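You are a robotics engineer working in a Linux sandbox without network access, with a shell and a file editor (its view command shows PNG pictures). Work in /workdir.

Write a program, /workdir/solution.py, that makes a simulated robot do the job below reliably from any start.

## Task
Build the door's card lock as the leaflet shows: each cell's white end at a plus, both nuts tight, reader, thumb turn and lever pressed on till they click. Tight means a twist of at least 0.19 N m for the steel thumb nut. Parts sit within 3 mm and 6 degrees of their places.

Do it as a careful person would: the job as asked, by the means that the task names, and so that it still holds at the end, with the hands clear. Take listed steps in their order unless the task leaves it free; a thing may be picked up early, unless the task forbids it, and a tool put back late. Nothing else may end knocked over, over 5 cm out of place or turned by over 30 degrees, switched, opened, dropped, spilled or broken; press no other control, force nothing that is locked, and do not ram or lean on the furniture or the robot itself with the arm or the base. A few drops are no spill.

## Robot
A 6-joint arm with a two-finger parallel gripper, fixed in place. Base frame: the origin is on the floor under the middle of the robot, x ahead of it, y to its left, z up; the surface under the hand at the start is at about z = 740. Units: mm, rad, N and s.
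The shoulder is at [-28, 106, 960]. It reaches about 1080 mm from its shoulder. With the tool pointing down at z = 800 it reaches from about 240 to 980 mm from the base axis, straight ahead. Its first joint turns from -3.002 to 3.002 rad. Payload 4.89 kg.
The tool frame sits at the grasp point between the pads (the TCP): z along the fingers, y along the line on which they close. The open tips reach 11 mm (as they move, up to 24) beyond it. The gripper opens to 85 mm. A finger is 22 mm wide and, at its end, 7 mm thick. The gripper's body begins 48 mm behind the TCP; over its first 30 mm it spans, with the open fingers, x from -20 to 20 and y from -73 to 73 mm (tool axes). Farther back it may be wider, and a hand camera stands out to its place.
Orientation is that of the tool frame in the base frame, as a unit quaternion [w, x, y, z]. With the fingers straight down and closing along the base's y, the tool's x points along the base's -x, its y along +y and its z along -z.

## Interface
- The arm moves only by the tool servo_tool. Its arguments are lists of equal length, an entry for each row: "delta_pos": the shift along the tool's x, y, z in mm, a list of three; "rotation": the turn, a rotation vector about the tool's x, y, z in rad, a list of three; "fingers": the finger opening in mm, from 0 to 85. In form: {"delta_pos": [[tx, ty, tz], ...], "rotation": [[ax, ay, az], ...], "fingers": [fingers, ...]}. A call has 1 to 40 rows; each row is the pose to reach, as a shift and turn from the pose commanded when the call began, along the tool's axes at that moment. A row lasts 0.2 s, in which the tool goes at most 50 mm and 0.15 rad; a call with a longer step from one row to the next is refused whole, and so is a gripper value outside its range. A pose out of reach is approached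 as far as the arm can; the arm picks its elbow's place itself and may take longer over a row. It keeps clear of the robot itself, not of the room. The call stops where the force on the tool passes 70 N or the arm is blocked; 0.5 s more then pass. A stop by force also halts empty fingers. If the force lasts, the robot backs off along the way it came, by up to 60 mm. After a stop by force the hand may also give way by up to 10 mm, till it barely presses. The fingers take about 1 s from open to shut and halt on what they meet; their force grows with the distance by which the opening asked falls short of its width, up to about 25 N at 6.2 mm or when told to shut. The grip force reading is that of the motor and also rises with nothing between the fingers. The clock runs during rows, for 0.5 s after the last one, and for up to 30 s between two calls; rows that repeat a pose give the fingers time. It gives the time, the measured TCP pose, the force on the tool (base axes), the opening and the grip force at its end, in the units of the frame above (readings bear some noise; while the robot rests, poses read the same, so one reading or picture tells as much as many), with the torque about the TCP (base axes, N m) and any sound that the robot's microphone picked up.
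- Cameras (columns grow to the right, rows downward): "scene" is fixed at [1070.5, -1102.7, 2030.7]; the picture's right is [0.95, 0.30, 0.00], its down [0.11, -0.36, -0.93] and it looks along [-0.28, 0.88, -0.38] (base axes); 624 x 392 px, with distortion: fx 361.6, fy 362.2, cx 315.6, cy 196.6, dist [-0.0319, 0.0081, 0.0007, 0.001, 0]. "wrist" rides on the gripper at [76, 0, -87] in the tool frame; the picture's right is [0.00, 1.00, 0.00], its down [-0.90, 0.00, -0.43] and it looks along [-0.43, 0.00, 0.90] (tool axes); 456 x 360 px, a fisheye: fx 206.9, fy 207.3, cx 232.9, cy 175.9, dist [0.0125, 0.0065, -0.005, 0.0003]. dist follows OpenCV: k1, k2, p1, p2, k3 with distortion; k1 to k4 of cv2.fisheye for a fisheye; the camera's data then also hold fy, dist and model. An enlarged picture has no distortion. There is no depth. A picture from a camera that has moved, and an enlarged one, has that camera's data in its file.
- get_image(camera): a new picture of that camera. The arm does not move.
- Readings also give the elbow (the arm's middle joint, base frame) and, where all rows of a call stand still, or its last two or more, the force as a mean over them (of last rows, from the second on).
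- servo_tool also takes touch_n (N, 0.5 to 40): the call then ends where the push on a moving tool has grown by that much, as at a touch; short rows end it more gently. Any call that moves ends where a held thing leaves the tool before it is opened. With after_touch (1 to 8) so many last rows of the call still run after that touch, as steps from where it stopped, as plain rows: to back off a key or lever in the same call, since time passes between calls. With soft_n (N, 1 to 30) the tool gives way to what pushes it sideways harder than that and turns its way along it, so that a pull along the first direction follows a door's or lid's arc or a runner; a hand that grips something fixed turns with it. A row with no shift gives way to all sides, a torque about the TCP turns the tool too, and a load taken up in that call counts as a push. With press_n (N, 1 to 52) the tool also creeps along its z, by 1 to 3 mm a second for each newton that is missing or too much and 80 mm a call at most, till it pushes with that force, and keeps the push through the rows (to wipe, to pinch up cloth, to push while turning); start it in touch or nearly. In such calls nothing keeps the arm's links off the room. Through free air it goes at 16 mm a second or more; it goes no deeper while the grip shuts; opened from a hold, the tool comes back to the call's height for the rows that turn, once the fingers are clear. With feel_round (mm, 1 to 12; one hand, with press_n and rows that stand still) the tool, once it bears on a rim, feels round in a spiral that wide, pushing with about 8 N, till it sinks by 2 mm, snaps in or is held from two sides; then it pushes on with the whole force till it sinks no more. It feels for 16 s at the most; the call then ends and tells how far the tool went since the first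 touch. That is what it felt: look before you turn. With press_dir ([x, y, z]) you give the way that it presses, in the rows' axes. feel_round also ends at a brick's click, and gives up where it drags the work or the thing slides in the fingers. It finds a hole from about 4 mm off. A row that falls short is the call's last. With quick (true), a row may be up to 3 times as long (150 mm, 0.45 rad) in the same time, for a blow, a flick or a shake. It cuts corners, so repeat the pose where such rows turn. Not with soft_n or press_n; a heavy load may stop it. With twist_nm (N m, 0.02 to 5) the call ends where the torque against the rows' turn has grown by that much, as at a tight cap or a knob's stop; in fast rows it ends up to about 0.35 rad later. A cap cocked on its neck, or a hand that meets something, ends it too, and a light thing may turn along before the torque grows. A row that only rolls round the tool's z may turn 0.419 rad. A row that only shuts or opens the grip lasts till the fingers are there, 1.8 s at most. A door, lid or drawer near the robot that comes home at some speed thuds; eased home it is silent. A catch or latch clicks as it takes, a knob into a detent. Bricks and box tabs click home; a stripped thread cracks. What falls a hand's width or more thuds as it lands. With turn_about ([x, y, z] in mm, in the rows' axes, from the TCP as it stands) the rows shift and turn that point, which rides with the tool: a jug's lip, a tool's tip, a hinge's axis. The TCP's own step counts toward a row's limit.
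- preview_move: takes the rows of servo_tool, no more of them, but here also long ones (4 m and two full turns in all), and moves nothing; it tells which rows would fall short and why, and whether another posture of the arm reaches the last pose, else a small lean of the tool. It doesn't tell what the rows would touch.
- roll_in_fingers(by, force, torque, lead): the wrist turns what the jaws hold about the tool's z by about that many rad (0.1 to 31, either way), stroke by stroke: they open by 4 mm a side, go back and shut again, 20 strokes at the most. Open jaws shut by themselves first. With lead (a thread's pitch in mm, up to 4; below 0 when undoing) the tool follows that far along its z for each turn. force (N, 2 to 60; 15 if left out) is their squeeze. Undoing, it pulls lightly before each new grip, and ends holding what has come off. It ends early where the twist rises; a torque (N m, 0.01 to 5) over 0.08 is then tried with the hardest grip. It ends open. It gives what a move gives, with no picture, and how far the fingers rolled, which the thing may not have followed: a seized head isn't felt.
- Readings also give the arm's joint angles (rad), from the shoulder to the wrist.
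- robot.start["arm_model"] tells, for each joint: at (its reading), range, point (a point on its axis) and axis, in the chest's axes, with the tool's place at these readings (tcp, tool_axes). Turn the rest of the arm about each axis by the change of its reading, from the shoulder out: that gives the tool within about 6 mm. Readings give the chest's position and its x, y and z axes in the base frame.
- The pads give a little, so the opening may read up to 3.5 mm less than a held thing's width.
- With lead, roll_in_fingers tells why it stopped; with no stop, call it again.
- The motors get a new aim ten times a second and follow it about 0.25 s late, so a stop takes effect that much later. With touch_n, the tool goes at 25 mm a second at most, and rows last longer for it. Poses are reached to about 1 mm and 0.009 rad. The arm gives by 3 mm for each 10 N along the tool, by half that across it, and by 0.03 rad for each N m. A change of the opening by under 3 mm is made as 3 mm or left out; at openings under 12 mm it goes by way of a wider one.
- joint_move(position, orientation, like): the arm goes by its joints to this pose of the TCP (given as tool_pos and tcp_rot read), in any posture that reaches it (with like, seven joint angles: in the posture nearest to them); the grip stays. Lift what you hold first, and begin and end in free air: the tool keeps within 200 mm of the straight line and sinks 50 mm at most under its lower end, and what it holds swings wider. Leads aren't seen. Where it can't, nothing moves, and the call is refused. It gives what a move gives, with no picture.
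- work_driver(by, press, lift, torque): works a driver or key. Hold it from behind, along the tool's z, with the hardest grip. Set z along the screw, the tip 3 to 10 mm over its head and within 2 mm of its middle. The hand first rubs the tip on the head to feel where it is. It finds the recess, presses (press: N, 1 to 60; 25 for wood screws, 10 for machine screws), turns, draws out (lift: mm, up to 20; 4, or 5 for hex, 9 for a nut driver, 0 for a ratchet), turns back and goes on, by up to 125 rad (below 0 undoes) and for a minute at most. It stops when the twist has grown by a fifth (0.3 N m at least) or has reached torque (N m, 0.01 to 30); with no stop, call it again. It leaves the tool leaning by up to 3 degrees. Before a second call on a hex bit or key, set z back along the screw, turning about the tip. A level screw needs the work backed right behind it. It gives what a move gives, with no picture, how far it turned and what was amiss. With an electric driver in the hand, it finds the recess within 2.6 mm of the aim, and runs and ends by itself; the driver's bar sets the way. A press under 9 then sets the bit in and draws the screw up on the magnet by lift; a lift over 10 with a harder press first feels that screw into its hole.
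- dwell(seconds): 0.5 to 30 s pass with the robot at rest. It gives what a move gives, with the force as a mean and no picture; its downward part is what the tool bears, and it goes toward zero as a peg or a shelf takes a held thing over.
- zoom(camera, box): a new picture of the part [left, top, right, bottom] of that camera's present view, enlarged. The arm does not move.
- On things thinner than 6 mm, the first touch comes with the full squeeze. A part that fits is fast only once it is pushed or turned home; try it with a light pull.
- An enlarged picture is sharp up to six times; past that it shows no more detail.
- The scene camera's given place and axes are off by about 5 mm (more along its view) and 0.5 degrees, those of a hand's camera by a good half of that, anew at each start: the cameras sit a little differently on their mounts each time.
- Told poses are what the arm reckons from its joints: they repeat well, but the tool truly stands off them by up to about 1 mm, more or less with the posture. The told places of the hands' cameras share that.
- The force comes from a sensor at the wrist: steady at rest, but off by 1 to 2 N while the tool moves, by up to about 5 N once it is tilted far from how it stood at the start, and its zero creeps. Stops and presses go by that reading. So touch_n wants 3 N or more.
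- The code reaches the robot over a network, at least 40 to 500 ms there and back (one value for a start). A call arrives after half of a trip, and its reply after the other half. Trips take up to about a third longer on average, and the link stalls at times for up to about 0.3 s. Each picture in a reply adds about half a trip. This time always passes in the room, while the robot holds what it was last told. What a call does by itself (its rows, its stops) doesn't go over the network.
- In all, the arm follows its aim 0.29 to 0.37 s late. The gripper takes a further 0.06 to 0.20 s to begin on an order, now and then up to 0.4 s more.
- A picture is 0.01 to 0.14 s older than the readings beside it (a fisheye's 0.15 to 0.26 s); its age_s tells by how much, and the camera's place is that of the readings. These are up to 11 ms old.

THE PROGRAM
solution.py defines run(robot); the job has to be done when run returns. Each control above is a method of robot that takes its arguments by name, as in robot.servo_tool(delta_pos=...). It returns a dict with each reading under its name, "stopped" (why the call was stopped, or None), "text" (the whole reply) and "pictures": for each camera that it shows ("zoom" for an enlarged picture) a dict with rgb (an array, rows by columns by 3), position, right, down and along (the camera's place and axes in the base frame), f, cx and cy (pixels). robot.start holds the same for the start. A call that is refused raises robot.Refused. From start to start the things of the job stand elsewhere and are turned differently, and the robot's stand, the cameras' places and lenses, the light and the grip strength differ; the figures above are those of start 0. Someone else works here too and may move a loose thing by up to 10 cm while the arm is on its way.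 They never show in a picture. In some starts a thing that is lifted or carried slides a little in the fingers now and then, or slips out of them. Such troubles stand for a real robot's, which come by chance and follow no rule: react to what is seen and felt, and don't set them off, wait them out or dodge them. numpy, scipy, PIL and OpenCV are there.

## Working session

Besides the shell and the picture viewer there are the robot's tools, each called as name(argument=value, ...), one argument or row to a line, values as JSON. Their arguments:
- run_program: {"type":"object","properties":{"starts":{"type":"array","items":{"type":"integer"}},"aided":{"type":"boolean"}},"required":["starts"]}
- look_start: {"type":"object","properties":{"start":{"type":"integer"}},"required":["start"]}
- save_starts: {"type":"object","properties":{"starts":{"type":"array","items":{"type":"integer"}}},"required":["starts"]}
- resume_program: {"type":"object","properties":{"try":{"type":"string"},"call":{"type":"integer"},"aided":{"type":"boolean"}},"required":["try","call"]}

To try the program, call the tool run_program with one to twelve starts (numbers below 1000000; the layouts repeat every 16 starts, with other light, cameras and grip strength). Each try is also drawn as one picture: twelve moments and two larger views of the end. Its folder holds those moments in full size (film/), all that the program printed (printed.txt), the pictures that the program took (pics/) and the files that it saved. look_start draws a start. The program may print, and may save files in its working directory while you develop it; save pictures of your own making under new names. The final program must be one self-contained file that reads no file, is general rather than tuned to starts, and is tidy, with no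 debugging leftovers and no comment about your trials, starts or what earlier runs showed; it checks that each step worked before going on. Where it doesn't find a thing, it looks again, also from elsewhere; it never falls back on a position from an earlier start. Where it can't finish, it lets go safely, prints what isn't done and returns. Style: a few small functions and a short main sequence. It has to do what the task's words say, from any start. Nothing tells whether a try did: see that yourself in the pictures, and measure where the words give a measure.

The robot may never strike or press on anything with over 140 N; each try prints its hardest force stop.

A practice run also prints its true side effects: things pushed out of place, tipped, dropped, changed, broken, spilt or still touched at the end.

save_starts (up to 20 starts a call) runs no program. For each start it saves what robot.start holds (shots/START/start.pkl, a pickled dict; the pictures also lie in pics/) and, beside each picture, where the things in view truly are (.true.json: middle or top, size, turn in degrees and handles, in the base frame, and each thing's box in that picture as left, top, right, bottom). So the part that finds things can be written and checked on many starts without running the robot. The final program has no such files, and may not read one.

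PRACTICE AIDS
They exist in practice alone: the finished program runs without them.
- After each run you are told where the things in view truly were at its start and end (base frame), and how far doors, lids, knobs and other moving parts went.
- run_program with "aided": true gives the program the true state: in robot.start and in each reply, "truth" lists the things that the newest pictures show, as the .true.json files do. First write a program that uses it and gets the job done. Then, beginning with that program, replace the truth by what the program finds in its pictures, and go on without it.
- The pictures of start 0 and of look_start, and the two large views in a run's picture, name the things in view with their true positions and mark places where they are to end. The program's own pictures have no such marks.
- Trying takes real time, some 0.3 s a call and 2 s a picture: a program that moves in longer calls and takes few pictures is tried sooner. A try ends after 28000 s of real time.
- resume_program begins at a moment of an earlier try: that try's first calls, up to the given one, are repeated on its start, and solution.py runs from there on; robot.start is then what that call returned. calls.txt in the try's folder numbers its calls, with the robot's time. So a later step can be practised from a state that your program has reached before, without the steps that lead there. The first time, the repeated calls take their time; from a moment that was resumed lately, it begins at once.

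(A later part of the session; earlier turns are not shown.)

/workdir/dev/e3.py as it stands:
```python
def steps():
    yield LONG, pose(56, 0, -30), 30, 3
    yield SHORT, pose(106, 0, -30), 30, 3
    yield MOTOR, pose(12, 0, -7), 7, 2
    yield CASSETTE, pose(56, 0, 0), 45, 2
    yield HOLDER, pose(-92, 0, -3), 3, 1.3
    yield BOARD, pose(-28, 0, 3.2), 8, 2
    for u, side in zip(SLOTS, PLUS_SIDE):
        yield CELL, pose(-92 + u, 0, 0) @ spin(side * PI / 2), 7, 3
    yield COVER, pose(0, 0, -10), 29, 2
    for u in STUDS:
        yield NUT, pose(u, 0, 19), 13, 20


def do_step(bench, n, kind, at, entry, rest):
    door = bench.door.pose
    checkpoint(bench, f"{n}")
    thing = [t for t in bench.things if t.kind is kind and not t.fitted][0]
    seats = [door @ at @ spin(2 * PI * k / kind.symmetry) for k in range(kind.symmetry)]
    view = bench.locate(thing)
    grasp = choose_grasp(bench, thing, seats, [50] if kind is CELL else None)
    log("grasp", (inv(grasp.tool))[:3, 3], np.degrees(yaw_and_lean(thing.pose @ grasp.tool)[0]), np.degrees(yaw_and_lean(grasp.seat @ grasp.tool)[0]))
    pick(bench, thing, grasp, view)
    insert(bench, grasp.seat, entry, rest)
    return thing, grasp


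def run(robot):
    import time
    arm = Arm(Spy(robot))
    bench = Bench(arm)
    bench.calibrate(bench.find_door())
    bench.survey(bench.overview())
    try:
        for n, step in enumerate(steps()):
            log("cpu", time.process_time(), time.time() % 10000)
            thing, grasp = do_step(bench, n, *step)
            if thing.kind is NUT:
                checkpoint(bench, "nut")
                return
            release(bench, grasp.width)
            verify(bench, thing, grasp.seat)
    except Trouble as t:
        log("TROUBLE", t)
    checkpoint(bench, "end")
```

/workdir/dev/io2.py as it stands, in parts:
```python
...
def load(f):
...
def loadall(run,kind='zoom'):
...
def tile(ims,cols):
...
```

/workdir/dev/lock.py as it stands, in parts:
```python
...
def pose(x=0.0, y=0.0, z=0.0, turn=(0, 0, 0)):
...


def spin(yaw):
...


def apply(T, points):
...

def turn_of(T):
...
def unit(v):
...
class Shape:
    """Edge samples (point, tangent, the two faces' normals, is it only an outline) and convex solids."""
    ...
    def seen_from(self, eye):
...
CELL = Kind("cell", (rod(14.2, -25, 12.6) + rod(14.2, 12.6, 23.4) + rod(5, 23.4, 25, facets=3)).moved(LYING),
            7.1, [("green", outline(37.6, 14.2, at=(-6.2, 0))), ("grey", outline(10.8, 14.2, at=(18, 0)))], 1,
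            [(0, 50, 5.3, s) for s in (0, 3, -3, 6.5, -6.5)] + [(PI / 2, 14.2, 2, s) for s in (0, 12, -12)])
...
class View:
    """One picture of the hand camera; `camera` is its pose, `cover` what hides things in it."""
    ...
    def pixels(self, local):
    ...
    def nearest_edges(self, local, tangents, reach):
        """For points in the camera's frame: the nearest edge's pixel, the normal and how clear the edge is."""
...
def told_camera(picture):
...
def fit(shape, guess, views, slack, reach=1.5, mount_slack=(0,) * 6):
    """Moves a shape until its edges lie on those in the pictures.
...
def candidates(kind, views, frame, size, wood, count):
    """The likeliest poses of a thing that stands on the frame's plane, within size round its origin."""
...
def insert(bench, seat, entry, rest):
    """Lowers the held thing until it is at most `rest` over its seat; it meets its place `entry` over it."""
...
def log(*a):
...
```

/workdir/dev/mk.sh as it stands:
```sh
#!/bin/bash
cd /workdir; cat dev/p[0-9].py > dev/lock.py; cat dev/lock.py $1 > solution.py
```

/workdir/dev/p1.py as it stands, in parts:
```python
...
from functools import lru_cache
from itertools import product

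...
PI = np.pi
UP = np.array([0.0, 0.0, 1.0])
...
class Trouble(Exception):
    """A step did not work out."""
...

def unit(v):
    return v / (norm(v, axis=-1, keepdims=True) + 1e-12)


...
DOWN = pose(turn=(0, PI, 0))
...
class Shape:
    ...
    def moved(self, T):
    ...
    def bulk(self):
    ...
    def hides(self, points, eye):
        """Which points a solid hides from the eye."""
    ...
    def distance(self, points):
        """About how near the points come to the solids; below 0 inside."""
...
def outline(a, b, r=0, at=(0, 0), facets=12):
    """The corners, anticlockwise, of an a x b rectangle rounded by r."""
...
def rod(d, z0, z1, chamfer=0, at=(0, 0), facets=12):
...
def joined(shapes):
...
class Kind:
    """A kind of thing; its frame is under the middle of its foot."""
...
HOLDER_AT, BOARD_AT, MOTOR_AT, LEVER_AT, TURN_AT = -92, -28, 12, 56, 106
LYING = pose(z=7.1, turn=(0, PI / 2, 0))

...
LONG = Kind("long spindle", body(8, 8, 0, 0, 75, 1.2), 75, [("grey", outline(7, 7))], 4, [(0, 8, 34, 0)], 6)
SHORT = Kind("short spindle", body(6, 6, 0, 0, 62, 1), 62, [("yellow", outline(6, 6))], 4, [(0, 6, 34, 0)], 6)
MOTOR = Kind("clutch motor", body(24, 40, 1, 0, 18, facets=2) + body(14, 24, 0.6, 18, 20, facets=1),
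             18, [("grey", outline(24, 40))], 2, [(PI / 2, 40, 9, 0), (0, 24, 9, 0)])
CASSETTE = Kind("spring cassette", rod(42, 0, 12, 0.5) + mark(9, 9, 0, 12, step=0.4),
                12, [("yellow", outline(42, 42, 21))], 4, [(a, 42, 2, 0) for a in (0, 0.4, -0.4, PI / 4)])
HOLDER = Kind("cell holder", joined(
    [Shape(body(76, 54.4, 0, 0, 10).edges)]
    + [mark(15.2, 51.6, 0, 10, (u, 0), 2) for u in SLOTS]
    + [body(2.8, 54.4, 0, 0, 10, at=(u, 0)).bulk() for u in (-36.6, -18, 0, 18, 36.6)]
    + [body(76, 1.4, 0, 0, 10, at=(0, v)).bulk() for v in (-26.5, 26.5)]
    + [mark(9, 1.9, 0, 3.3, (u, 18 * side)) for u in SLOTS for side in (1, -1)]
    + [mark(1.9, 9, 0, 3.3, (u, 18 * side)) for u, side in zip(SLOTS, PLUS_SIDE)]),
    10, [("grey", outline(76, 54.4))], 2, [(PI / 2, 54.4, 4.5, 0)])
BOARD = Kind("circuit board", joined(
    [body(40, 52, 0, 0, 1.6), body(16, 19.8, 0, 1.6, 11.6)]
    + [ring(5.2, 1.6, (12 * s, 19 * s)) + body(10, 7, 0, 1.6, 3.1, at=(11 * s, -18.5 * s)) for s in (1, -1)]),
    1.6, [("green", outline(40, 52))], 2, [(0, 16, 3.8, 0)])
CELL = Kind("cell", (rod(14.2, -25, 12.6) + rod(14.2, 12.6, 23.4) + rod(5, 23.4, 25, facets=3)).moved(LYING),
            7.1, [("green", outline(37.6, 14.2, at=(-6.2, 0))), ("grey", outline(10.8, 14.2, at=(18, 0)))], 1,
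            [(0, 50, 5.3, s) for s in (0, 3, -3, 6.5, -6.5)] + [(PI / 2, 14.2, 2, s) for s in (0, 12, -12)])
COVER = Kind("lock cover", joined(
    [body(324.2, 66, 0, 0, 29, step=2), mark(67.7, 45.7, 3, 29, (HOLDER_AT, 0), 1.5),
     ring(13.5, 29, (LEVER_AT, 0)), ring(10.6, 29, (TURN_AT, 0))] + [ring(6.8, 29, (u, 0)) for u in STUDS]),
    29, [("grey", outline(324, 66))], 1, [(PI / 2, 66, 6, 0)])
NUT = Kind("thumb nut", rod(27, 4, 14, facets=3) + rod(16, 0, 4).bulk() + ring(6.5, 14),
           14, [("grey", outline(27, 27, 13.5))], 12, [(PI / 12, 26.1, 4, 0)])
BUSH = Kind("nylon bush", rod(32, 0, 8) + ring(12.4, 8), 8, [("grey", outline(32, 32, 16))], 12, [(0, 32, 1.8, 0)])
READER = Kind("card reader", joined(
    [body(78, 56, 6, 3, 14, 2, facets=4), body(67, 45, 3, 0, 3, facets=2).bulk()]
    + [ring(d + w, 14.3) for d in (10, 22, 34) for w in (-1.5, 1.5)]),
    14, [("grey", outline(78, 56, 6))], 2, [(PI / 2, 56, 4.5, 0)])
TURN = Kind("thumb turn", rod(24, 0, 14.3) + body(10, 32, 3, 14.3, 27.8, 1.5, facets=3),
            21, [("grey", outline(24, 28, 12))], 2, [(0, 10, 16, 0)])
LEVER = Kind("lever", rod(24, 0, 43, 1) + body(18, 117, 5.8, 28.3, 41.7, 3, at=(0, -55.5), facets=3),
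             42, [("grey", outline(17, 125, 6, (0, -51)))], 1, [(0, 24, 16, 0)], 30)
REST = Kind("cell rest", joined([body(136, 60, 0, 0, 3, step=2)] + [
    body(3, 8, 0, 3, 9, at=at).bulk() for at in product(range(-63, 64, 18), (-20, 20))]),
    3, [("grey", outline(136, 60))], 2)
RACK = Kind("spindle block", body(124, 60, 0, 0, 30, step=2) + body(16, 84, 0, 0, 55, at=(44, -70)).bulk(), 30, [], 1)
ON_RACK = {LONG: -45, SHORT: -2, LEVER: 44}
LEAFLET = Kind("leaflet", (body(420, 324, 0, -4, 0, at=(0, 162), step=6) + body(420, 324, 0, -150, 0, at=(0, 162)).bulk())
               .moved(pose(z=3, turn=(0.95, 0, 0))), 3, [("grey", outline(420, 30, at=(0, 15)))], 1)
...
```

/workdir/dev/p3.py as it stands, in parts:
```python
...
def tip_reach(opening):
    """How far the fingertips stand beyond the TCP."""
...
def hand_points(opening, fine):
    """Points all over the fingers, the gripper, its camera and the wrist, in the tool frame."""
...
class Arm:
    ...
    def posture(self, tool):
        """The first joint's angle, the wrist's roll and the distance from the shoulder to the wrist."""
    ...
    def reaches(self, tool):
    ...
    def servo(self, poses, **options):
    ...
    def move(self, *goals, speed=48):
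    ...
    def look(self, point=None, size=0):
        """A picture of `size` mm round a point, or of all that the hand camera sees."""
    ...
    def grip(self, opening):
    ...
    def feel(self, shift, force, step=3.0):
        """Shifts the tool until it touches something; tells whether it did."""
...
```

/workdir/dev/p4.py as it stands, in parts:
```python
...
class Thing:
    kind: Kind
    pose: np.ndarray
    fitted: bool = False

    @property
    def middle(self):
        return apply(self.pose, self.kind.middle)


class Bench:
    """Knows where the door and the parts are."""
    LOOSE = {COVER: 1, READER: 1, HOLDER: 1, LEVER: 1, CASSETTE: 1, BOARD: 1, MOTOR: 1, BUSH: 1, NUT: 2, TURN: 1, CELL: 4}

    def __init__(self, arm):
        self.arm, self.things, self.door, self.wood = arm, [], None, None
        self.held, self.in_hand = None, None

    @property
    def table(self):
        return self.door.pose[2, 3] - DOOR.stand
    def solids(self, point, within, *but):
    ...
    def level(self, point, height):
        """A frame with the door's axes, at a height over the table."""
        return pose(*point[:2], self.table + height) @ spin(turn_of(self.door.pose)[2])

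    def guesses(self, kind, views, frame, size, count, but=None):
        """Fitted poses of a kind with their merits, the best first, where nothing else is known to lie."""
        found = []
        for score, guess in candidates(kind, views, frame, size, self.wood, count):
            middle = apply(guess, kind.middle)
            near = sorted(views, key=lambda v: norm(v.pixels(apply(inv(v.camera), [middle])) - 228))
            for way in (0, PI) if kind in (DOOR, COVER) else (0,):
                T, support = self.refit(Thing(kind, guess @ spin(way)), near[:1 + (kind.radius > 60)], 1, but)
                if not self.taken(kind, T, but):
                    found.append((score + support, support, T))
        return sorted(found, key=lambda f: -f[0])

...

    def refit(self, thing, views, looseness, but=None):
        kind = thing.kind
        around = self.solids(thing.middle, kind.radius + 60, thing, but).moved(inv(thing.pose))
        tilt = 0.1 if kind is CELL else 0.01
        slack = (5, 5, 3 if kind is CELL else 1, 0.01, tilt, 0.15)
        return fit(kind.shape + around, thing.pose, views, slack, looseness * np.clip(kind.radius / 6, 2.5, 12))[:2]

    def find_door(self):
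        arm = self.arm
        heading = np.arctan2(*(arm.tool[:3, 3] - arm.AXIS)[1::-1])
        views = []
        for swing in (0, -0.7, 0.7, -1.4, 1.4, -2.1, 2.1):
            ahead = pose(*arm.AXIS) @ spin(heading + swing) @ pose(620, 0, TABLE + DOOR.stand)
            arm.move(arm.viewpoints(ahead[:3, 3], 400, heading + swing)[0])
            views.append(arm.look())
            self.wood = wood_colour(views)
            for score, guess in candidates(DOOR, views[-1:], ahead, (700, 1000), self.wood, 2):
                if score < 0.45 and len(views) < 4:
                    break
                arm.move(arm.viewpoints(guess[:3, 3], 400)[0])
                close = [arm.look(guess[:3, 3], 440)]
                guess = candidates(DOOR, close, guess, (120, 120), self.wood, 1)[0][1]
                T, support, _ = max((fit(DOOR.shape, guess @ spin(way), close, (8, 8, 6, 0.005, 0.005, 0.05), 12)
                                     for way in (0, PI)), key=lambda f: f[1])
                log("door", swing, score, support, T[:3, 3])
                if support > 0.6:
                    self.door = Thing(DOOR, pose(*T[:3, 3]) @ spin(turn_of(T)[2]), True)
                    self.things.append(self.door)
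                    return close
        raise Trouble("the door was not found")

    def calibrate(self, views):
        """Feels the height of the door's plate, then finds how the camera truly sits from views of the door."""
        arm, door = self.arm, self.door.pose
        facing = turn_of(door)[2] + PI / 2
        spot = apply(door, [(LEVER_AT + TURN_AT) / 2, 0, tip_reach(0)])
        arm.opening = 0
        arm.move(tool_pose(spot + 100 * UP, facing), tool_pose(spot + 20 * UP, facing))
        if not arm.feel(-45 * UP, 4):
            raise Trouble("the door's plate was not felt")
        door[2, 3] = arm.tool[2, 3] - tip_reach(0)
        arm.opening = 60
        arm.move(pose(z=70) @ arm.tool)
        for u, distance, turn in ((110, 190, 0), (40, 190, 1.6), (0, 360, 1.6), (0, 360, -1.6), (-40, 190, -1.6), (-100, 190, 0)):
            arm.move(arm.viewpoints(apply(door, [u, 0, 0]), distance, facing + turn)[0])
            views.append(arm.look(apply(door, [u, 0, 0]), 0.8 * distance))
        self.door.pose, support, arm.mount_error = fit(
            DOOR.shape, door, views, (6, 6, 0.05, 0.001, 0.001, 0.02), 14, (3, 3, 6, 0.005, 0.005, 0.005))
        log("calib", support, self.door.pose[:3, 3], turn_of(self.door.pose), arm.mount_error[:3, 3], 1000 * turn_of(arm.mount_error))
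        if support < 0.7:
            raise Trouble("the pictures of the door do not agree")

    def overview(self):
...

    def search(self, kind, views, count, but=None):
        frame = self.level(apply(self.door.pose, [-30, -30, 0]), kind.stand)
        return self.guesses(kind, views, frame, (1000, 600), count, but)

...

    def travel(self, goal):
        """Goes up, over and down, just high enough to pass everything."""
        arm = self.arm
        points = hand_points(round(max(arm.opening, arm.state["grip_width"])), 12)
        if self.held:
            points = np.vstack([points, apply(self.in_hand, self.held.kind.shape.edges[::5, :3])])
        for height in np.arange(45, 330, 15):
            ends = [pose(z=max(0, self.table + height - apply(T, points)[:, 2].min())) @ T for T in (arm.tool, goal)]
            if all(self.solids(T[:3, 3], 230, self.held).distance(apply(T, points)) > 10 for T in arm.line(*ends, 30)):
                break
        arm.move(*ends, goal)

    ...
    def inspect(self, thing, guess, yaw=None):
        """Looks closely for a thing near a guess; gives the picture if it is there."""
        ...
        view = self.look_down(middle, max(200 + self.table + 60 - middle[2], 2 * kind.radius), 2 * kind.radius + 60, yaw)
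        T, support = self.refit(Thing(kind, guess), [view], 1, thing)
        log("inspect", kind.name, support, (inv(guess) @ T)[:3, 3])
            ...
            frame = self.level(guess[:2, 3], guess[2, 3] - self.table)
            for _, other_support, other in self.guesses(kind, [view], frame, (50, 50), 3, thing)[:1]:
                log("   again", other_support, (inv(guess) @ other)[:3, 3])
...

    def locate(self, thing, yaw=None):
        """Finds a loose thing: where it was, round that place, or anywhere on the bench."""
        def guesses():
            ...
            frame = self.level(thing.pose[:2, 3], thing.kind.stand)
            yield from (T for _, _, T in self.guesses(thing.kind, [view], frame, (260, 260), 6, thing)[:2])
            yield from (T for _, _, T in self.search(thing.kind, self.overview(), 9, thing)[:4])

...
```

View /workdir/pics/m.png

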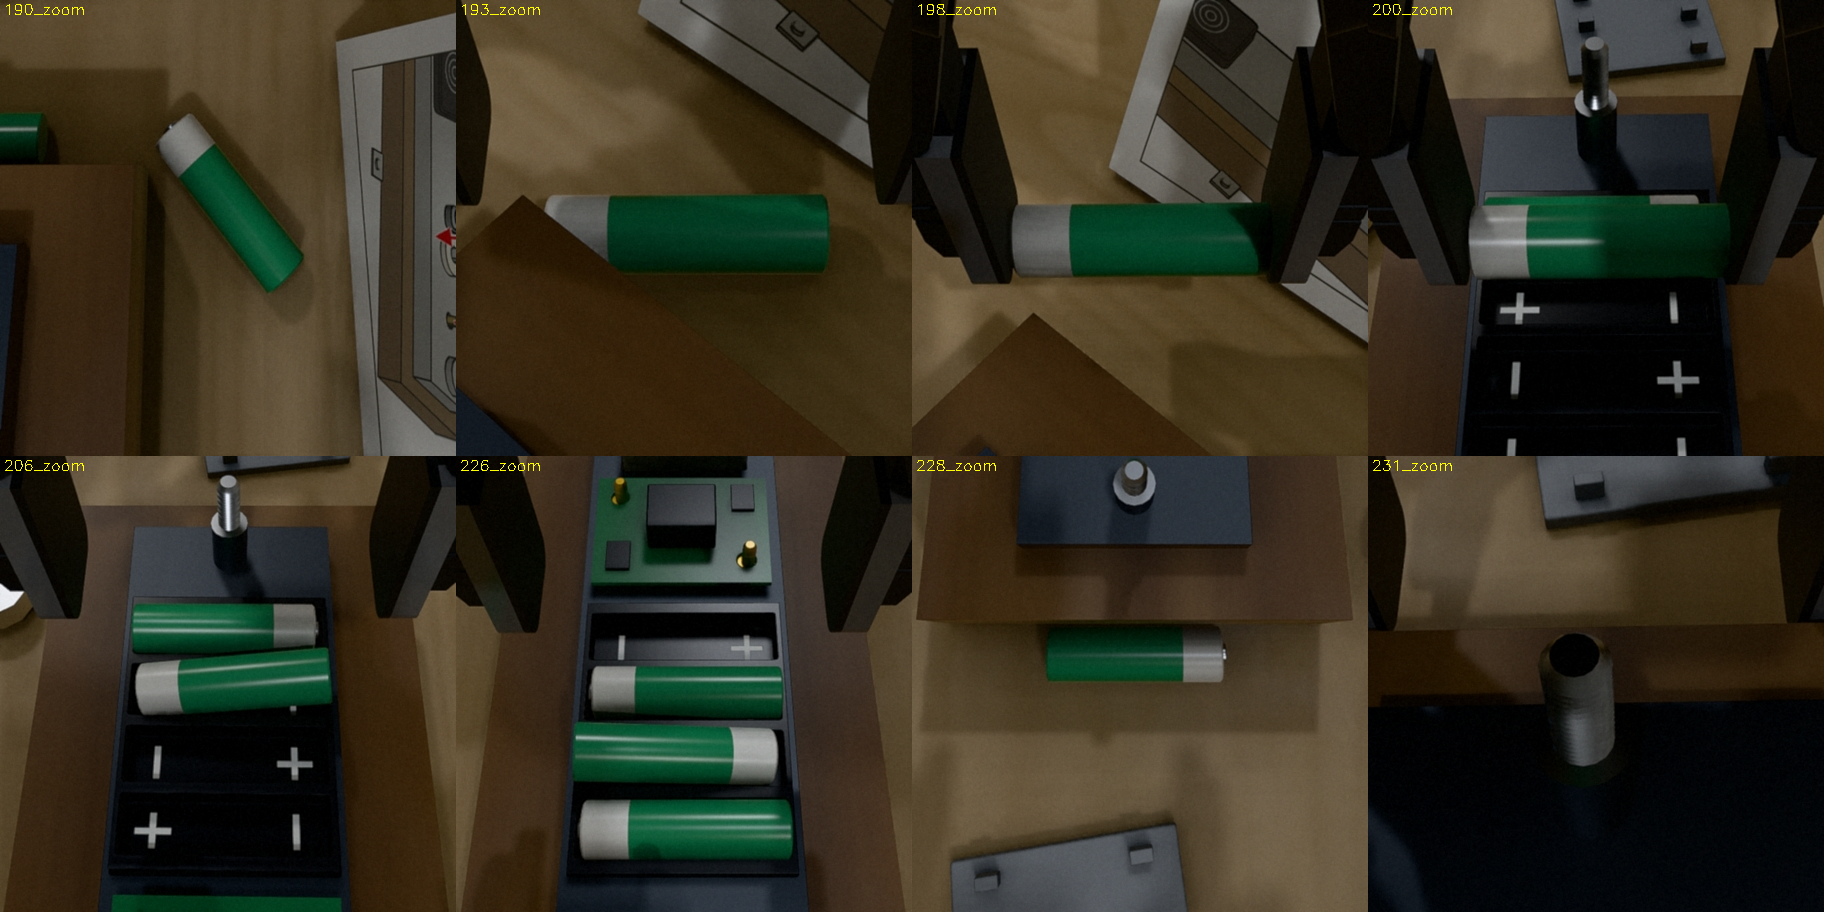

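```bash
cd /workdir && cat > dev/t9.py <<'EOF'
import sys,re; sys.path.insert(0,'/workdir/dev')
from lock import *; from io2 import *
import pickle,glob
np.set_printoptions(precision=2,suppress=True,linewidth=200)
P={p['file'][-8:-5]:p for p in loadall('015_start7')}
d=pickle.load(open('runs/015_start7/cp_6.pkl','rb'))
def V(k):
    T=told_camera(P[k]); T[:3,3]+=(1.17,1.38,0); 
    m0=inv(d['mount'])[:3,3]; 
    tool=T@inv(pose(76.3,0,-86.1,turn_of(d['mount'])))
    return View(P[k],tool,tool@d['mount']@d['mount_error'],Shape())
print(sorted(P)[-20:])
cells=[T for k,T,f in d['things'] if k=='CELL']
for T,ks in zip(cells,(('171','173'),('190','193'),('208','211'),('228',))):
    vs=[V(k) for k in ks if k in P]
    T=pose(*T[:2,3],739.9)@spin(turn_of(T)[2])
    T,s,_=fit(CELL.shape,T,vs,(3,3,.01,.001,.001,.1),4)
    for v in vs:
        to=inv(v.camera)@T; e=CELL.shape.seen_from(inv(to)[:3,3]); l=apply(to,e[:,:3])
        f,a,c=v.nearest_edges(l,e[:,3:6]@to[:3,:3].T,4); out=[]
        for name,m,dirn in (('side',abs(e[:,3])>.9,None),('x0',(e[:,0]<-24.9)&(abs(e[:,3])<.1),0),('x1',(abs(e[:,0]-12.6)<.1)&(abs(e[:,3])<.1),0),('x2',(abs(e[:,0]-23.4)<.1)&(abs(e[:,3])<.1)&(e[:,2]>10),0)):
            m=m&(c>.5)
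            D=np.tile([1.,0,0],(len(e),1)) if dirn==0 else unit((e[:,:3]-[0,0,7.1])*[0,1,1])
            g=((v.pixels(apply(to,e[:,:3]+.1*D))-v.pixels(l))*a).sum(1)/.1; m=m&(abs(g)>2)
            out.append(f"{name} {np.median((((f-v.pixels(l))*a).sum(1)/g)[m]) if m.any() else 9:.2f}")
        print(round(s,2),out)
EOF
python dev/t9.py 2>&1 | grep -v -i warn
```

```text
  out.append(f"{name} {np.median((((f-v.pixels(l))*a).sum(1)/g)[m]) if m.any() else 9:.2f}")
  out.append(f"{name} {np.median((((f-v.pixels(l))*a).sum(1)/g)[m]) if m.any() else 9:.2f}")
['163', '165', '171', '173', '175', '181', '183', '188', '190', '193', '198', '200', '206', '208', '211', '217', '219', '226', '228', '231']
0.7 ['side -0.37', 'x0 9.00', 'x1 9.00', 'x2 0.10']
0.7 ['side -0.13', 'x0 -0.06', 'x1 -0.00', 'x2 0.30']
0.51 ['side -0.22', 'x0 -0.35', 'x1 -0.26', 'x2 0.10']
0.51 ['side -0.11', 'x0 0.03', 'x1 0.28', 'x2 0.23']
0.61 ['side -0.10', 'x0 -0.37', 'x1 -0.29', 'x2 -0.06']
0.61 ['side -0.19', 'x0 -0.16', 'x1 0.12', 'x2 0.12']
0.76 ['side 0.20', 'x0 -0.14', 'x1 0.02', 'x2 0.29']
```

```bash
cd /workdir && python - <<'EOF'
s=open('dev/p1.py').read()
s=s.replace("LYING = pose(z=7.1,","LYING = pose(z=7,")
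a=s.index('CELL = Kind'); b=s.index('COVER = Kind')
s=s[:a]+'''CELL = Kind("cell", (rod(14, -25.1, 12.6) + rod(14, 12.6, 23.5) + rod(5, 23.5, 25.1, facets=3)).moved(LYING),
            7, [("green", outline(37.6, 14, at=(-6.2, 0))), ("grey", outline(11, 14, at=(18, 0)))], 1,
            [(0, 50.2, 5, s) for s in (0, 3, -3, 6.5, -6.5)] + [(PI / 2, 14, 2, s) for s in (0, 12, -12)])
'''+s[b:]
s=s.replace("(PI / 2, 54.4, 4.5, 0)","(PI / 2, 54.4, 4, 0)")
s=s.replace("from itertools import product","from itertools import combinations, product")
open('dev/p1.py','w').write(s)

s=open('dev/p4.py').read()
a=s.index("    def refit("); b=s.index("    def find_door(")
s=s[:a]+'''    def refit(self, thing, guess, views, looseness=1.0):
        """Fits a thing near a guess: flat where it has room to stand, else at any height and tilt."""
        kind = thing.kind
        around = self.solids(apply(guess, kind.middle), kind.radius + 60, thing)
        foot = apply(guess, kind.shape.edges[::3, :3]) * [1, 1, 0] + (self.table + 2) * UP
        if around.distance(foot) > -0.5 or (kind.stand and guess[2, 3] < self.table + kind.stand + 3):
            guess = pose(*guess[:2, 3], self.table + kind.stand) @ spin(heading(guess))
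            slack = (5, 5, 0.3, 0.006, 0.006, 0.15)
        else:
            slack = (5, 5, 3, 0.002 if kind is CELL else 0.1, 0.1, 0.15)
        reach = looseness * np.clip(kind.radius / 6, 3, 12)
        return fit(kind.shape + around.moved(inv(guess)), guess, views, slack, reach)[:2]

'''+s[b:]
a=s.index("    def guesses(self, kind"); b=s.index("    def refit(")
s=s[:a]+'''    def guesses(self, thing, views, frame, size, count):
        """Fitted poses for a thing as (merit, support, pose), the best first, where nothing else is known to lie."""
        found, kind = [], thing.kind
        for score, guess in candidates(kind, views, frame, size, self.wood, count):
            near = sorted(views, key=lambda v: norm(v.pixels(apply(inv(v.camera) @ guess, [kind.middle])) - 228))
            for way in (0, PI) if kind is COVER else (0,):
                T, support = self.refit(thing, guess @ spin(way), near[:1 + (kind.radius > 60)])
                if not self.taken(thing, T):
                    found.append((score + support, support, T))
        return sorted(found, key=lambda f: -f[0])

    def taken(self, thing, T):
        """Whether something else fills that place."""
        column = apply(T, thing.kind.middle) + np.outer(np.arange(0, 30, 5), UP)
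        return any(t.kind.shape.distance(apply(inv(t.pose), column)) < 0
                   for t in self.things if t is not thing and t.kind not in (REST, RACK))

'''+s[b:]
s=s.replace("        heading = np.arctan2(*(arm.tool[:3, 3] - arm.AXIS)[1::-1])","        bearing = np.arctan2(*(arm.tool[:3, 3] - arm.AXIS)[1::-1])").replace("heading + swing","bearing + swing")
s=s.replace("turn_of(self.door.pose)[2]","heading(self.door.pose)").replace("turn_of(door)[2]","heading(door)").replace("spin(turn_of(T)[2])","spin(heading(T))")
a=s.index("    def search("); b=s.index("    def travel(")
s=s[:a]+'''    def search(self, thing, views, count):
        frame = self.level(apply(self.door.pose, [-30, -30, 0]), thing.kind.stand)
        return self.guesses(thing, views, frame, (1000, 600), count)

    def survey(self):
        views = self.overview()
        behind = self.level(apply(self.door.pose, [0, 160, 0]), 0)
        for _, _, T in self.guesses(Thing(LEAFLET), views, behind, (400, 180), 3)[:1]:
            self.things.append(Thing(LEAFLET, T))
        for kind, number in self.STOCK.items():
            found = self.search(Thing(kind), views, 2 * number + 5)
            for thing in [Thing(kind) for _ in range(number)]:
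                for merit, support, T in [f for f in found if not self.taken(thing, f[2])][:1]:
                    log("survey", kind.name, merit, support, apply(inv(self.door.pose), T[:3, 3]))
                    thing.pose = T
                    self.things.append(thing)
                    found = [f for f in found if f[2] is not T]
        self.places = [t.middle for t in self.things]
        for lever in [t for t in self.things if t.kind is LEVER]:
            self.locate(lever)
            rack = lever.pose @ pose(-ON_RACK[LEVER], 0, -LEVER.stand)
            self.things += [Thing(RACK, rack)] + [Thing(k, rack @ pose(ON_RACK[k], 0, k.stand)) for k in (LONG, SHORT)]

'''+s[b:]
s=s.replace("LOOSE = {COVER: 1, READER: 1, HOLDER: 1, LEVER: 1, CASSETTE: 1, BOARD: 1, MOTOR: 1, BUSH: 1, NUT: 2, TURN: 1, CELL: 4}","STOCK = {COVER: 1, READER: 1, HOLDER: 1, REST: 1, LEVER: 1, CASSETTE: 1, BOARD: 1, MOTOR: 1, BUSH: 1, NUT: 2, TURN: 1, CELL: 4}")
s=s.replace("    pose: np.ndarray\n    fitted","    pose: np.ndarray = None\n    fitted")
s=s.replace("self.held, self.in_hand = None, None","self.held, self.in_hand, self.places = None, None, []")
s=s.replace("self.refit(Thing(kind, guess), [view], 1, thing)","self.refit(thing, guess, [view])")
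s=s.replace("self.guesses(kind, [view], frame, (50, 50), 3, thing)","self.guesses(thing, [view], frame, (50, 50), 3)")
s=s.replace("self.guesses(thing.kind, [view], frame, (260, 260), 6, thing)","self.guesses(thing, [view], frame, (260, 260), 6)")
s=s.replace("self.search(thing.kind, self.overview(), 9, thing)","self.search(thing, self.overview(), 9)")
open('dev/p4.py','w').write(s)
s=open('dev/p1.py').read()
s=s.replace('''def unit(v):''','''def heading(T):
    return np.arctan2(T[1, 0], T[0, 0])


def raised(T, height):
    return pose(z=height) @ T


def unit(v):''')
open('dev/p1.py','w').write(s)
EOF
cat > dev/p5.py <<'EOF'


# ---------------------------------------------------------------- picking

@dataclass
class Grasp:
    cost: float
    tool: np.ndarray         # the tool's pose in the thing's frame
    width: float
    seat: np.ndarray = None  # where the thing is then taken


@lru_cache
def grasps_of(kind):
    """All the ways to hold a kind of thing, the cheapest first."""
    ways, grasps = np.lcm(kind.symmetry, 2), []
    for (rank, (angle, width, tips, side)), way, lean, higher in product(
            enumerate(kind.grips), range(ways), np.arange(-6, 7) * 0.12, (0, 1.5)):
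        corner = side - 7 * np.clip(lean / 0.24, -1, 1)
        tool = (pose(z=tips + higher + (11 - abs(corner)) * abs(np.sin(lean))) @ spin(angle - PI / 2 + 2 * PI * way / ways)
                @ DOWN @ pose(turn=(0, lean, 0)) @ pose(-corner, 0, -tip_reach(width)))
        grasps.append(Grasp(0.3 * rank + 10 * abs(lean) + 4 * higher, tool, width))
    return sorted(grasps, key=lambda g: g.cost)


def room(bench, thing, tool, opening):
    """How far the hand stays from everything but the thing."""
    points = apply(tool, hand_points(opening, 3))
    if points[:, 2].min() < bench.table + 0.5 or not (bench.arm.reaches(tool) and bench.arm.reaches(raised(tool, 100))):
        return -1
    return bench.solids(tool[:3, 3], 200, thing).distance(points)


def unseen(bench, thing, tool):
    """The share of a thing that others hide from the camera as the hand comes down on it."""
    eye = (raised(tool, 25) @ bench.arm.mount)[:3, 3]
    return bench.solids(thing.middle, 80, thing).hides(apply(thing.pose, thing.kind.shape.edges[::4, :3]), eye).mean()


def choose_grasp(bench, thing, seats, width=None):
    """The grasp with most room and least lean that serves both where the thing lies and at one of the seats."""
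    best = Grasp(np.inf, None, None)
    for grasp in grasps_of(thing.kind):
        if grasp.cost > best.cost:
            break
        tool = thing.pose @ grasp.tool
        here = room(bench, thing, tool, grasp.width + 9) if width in (None, grasp.width) else -1
        if here < 0.7:
            continue
        picking = grasp.cost + max(0, 4 - here) + 4 * unseen(bench, thing, tool)
        for seat in seats:
            rolls = [abs(bench.arm.posture(T)[1]) for T in (tool, seat @ grasp.tool)]
            cost = picking + 0.1 * sum(rolls) + max(0, max(rolls) - 2.5)
            if cost < best.cost:
                there = room(bench, thing, raised(seat, 4.5) @ grasp.tool, grasp.width + 5)
                cost += max(0, 2 - there)
                if there > 0.3 and cost < best.cost:
                    best = Grasp(cost, grasp.tool, grasp.width, seat)
    return best if best.width else None


def pick(bench, thing, grasp, overhead):
    arm, kind = bench.arm, thing.kind
    arm.opening = grasp.width + 9
    above = kind.height - apply(grasp.tool, [0, 0, tip_reach(grasp.width)])[2] + 15
    bench.travel(raised(thing.pose @ grasp.tool, above))
    view = arm.look(thing.middle, 2 * kind.radius + 25)
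    T, _ = bench.refit(thing, thing.pose, [overhead, view])
    support = fit(kind.shape + bench.solids(thing.middle, 80, thing).moved(inv(T)), T, [view], (0.3,) * 3 + (0.003,) * 3, 0)[1]
    log("pregrasp", kind.name, support, (inv(thing.pose) @ T)[:3, 3], "z", T[2, 3] - bench.table, "tilt", np.degrees(np.arccos(T[2, 2])))
    if support < 0.4 and unseen(bench, thing, thing.pose @ grasp.tool) < 0.7:
        raise Trouble(f"the {kind.name} is not where it was")
    thing.pose = T
    goal = T @ grasp.tool
    arm.move(raised(goal, above - 8))
    if arm.feel(goal[:3, 3] - arm.tool[:3, 3], 5) and arm.tool[2, 3] > goal[2, 3] + 1.5:
        raise Trouble(f"the fingers met something beside the {kind.name}")
    width = arm.grip(0)
    log("   grip", width, grasp.width, arm.state["force"], (inv(goal) @ arm.tool)[:3, 3])
    if not grasp.width - 4 < width < grasp.width + 2:
        raise Trouble(f"the {kind.name} is not in the fingers")
    bench.held, bench.in_hand = thing, inv(arm.tool) @ T
    bench.in_hand[1, 3] = inv(grasp.tool)[1, 3]
    arm.move(raised(arm.tool, 40), speed=20)
    check_hold(bench)


def check_hold(bench):
    """Measures how the held thing sits in the fingers; gives the picture."""
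    arm, kind = bench.arm, bench.held.kind
    middle = apply(arm.tool @ bench.in_hand, kind.middle)
    view = arm.look(middle, 2 * kind.radius + 30)
    shape = kind.shape.moved(bench.in_hand) + bench.solids(middle, 80, bench.held).moved(inv(view.tool))
    T, support, _ = fit(shape, view.tool, [view], (0.3, 0.5, 0.2, 0.01, 0.005, 0.03), 2)
    log("   hold", support, (inv(view.tool) @ T)[:3, 3], np.degrees(turn_of(inv(view.tool) @ T)), arm.state["grip_width"])
    if support < 0.7 or norm(T[:3, 3] - view.tool[:3, 3]) > 1:
        slid, slid_support, _ = fit(shape, view.tool, [view], (3, 0.5, 3, 0.03, 0.1, 0.05), 5)
        log("   slid?", slid_support, (inv(view.tool) @ slid)[:3, 3], np.degrees(turn_of(inv(view.tool) @ slid)))
        if slid_support > support + 0.1:
            T, support = slid, slid_support
    if support < 0.3:
        raise Trouble(f"the {kind.name} is not seen in the fingers")
    bench.in_hand = inv(view.tool) @ T @ bench.in_hand
    return view


# ---------------------------------------------------------------- placing

def door_drift(bench, view, hidden_by):
    """The small shift that takes the door and what is on it to where a picture shows them."""
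    door = bench.door.pose
    lock = joined([t.kind.shape.moved(t.pose) for t in bench.things if t.fitted] + [hidden_by.bulk()]).moved(inv(door))
    T, support, _ = fit(lock, door, [view], (1, 1, 0.5, 0.001, 0.001, 0.003), 2)
    log("   drift", support, (inv(door) @ T)[:3, 3], np.degrees(turn_of(inv(door) @ T)[2]))
    return T @ inv(door) if support > 0.4 else np.eye(4)


def height_over(kind, T, seat):
    """How far the highest side of a thing stands over its seat."""
    points = kind.shape.edges[::5, :3]
    return (apply(T, points) - apply(seat, points))[:, 2].max()


def insert(bench, seat, entry, rest):
    """Lowers the held thing, which meets its place `entry` over the seat, until it is at most `rest` over it."""
    arm, kind = bench.arm, bench.held.kind

    def aim():
        view = check_hold(bench)
        return door_drift(bench, view, kind.shape.moved(view.tool @ bench.in_hand)) @ seat

    def gap():
        miss = inv(goal) @ arm.tool @ bench.in_hand
        log("   gap", miss[:3, 3], np.degrees(turn_of(miss)), arm.state["force"], arm.state["clock"])
        return miss[2, 3]

    bench.travel(raised(seat, entry + 10) @ inv(bench.in_hand))
    goal = aim()
    for _ in range(4):
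        arm.move(raised(goal, entry + 3) @ inv(bench.in_hand), speed=10)
        for _ in range(3):
            arm.feel(-(gap() + 1) * UP, 4, 1.5)
            before = gap()
            if before > rest:
                log("   feel round")
                arm.servo([arm.tool] * 3, press_n=9, feel_round=2.5, press_dir=(-arm.tool[2, :3]).tolist())
            if not rest < gap() < before - 1.5:
                break
        goal = aim()
        log("   height", height_over(kind, arm.tool @ bench.in_hand, goal))
        if height_over(kind, arm.tool @ bench.in_hand, goal) < rest + 0.8:
            return
        arm.move(raised(arm.tool, entry + 3 - gap()), speed=10)
    raise Trouble(f"the {kind.name} does not go into its place")


def release(bench):
    arm, thing = bench.arm, bench.held
    thing.pose, bench.held = arm.tool @ bench.in_hand, None
    arm.grip(arm.state["grip_width"] + 6)
    arm.move(raised(arm.tool, 45), speed=25)


def verify(bench, thing, seat):
    """Looks whether a thing that was let go sits in its seat."""
    kind = thing.kind
    view = bench.arm.look(apply(seat, kind.middle), 2 * kind.radius + 60)
    drift = door_drift(bench, view, kind.shape.moved(seat))
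    around = bench.solids(seat[:3, 3], 100, thing).moved(inv(seat))
    T, support, _ = fit(kind.shape + around, drift @ seat, [view], (1, 1, 2, 0.002 if kind is CELL else 0.05, 0.05, 0.05), 3)
    thing.pose = inv(drift) @ T
    miss = inv(seat) @ thing.pose
    log("   verify", support, miss[:3, 3], np.degrees(turn_of(miss)), height_over(kind, thing.pose, seat))
    if support < 0.45 or norm(miss[:2, 3]) > 2.5 or height_over(kind, thing.pose, seat) > 2:
        raise Trouble(f"the {kind.name} does not sit in its place")
    thing.pose, thing.fitted = seat @ pose(*miss[:2, 3]) @ spin(heading(miss)), True
EOF
python - <<'EOF'
s=open('/workdir/dev/e3.py').read()
s=s.replace("pose(12, 0, -7), 7, 2","pose(12, 0, -6.8), 7, 2").replace("pose(-92, 0, -3), 3, 1.3","pose(-92, 0, -6.8), 7, 4.3").replace("pose(-92 + u, 0, 0) @ spin(side * PI / 2), 7, 3","pose(-92 + u, 0, -3.7) @ spin(side * PI / 2), 7, 3.5")
s=s.replace("[50] if kind","50.2 if kind").replace("bench.survey(bench.overview())","bench.survey()").replace("release(bench, grasp.width)","release(bench)")
open('/workdir/dev/e3.py','w').write(s)
EOF
dev/mk.sh dev/e3.py; python -c "import sys; sys.path.insert(0,'dev'); import lock"
```

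```text
(no output)
```

run_program(
  starts=[7],
)

```text
start 7: the program ran to its end; ended at 219 s after 76 calls; force stops 0; side effects: none; picture: runs/016_start7/film.png
truly, at the start (base frame, mm): long spindle middle [694.0, -336.0, 783.0], turned -81.0 degrees; short spindle middle [701.0, -379.0, 777.0], turned -81.0 degrees; spring cassette middle [530.0, -405.0, 746.0], turned 114.0 degrees; clutch motor middle [533.0, -283.0, 750.0], turned 72.0 degrees; circuit board middle [508.0, 255.0, 746.0], turned -172.0 degrees; cell holder middle [503.0, 151.0, 745.0], turned 75.0 degrees; green cell middle [651.0, 199.0, 747.0], turned -55.0 degrees; green cell middle [809.0, 199.0, 747.0], turned 26.0 degrees; green cell middle [714.0, 93.0, 747.0], turned -180.0 degrees; green cell middle [793.0, 77.0, 747.0], turned 131.0 degrees; lock cover middle [495.0, -71.0, 754.0], turned -88.0 degrees; nylon bush middle [584.0, 145.0, 744.0], turned -75.0 degrees; steel thumb nut middle [628.0, 72.0, 747.0], turned 137.0 degrees; steel thumb nut middle [600.0, -125.0, 747.0], turned -66.0 degrees; card reader middle [448.0, -413.0, 747.0], turned -87.0 degrees; thumb turn middle [611.0, -253.0, 754.0], turned 83.0 degrees
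truly, at the end (base frame, mm): spring cassette middle [530.0, -405.0, 746.0], turned 114.0 degrees; clutch motor middle [482.0, -305.0, 750.0], turned 70.0 degrees; circuit board middle [508.0, 255.0, 746.0], turned -172.0 degrees; cell holder middle [503.0, 151.0, 745.0], turned 75.0 degrees; lock cover middle [495.0, -71.0, 754.0], turned -88.0 degrees; steel thumb nut middle [600.0, -125.0, 747.0], turned -66.0 degrees; card reader middle [448.0, -413.0, 747.0], turned -87.0 degrees; thumb turn middle [611.0, -253.0, 754.0], turned 83.0 degrees; lever handle middle [657.0, -432.0, 791.0], turned -81.0 degrees; spindle block middle [661.0, -387.0, 767.0], turned -81.0 degrees; body wash bottle middle [625.0, -590.0, 804.0], turned -89.0 degrees; conditioner bottle middle [745.0, -600.0, 804.0], turned -82.0 degrees; green name tab middle [535.0, -685.0, 759.0], turned -90.0 degrees; tab block middle [535.0, -685.0, 747.0], turned -90.0 degrees; black name tab middle [495.0, -685.0, 759.0], turned -90.0 degrees; blue name tab middle [575.0, -685.0, 759.0], turned -90.0 degrees
```

```bash
cd /workdir; grep -e verify -e height -e "feel round" -e "slid" -e pregrasp runs/016_start7/log.txt | head -48 | cut -c1-90; sed -n '/CHECKPOINT 10 /,$p' runs/016_start7/log.txt | grep -v -e cpu; tail -2 runs/016_start7/log.txt; grep -i -e sound -e click runs/016_start7/texts.txt
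```

```text
pregrasp long spindle 0.92 [0.12 0.15 0.07] z 6.10 tilt 0.12
   height 0.12
   verify 0.77 [-0.28 -0.56  1.38] [-0.63 -0.57 -0.12] 1.47
pregrasp short spindle 0.90 [ 0.03 -0.11 -0.19] z 5.81 tilt 0.07
   height -0.01
   verify 0.90 [-0.07 -0.07  1.18] [-0.18 -0.77  0.23] 1.22
pregrasp clutch motor 0.02 [0. 0. 0.] z 0.10 tilt 0.03
TROUBLE the clutch motor is not where it was
CHECKPOINT end call 76
```

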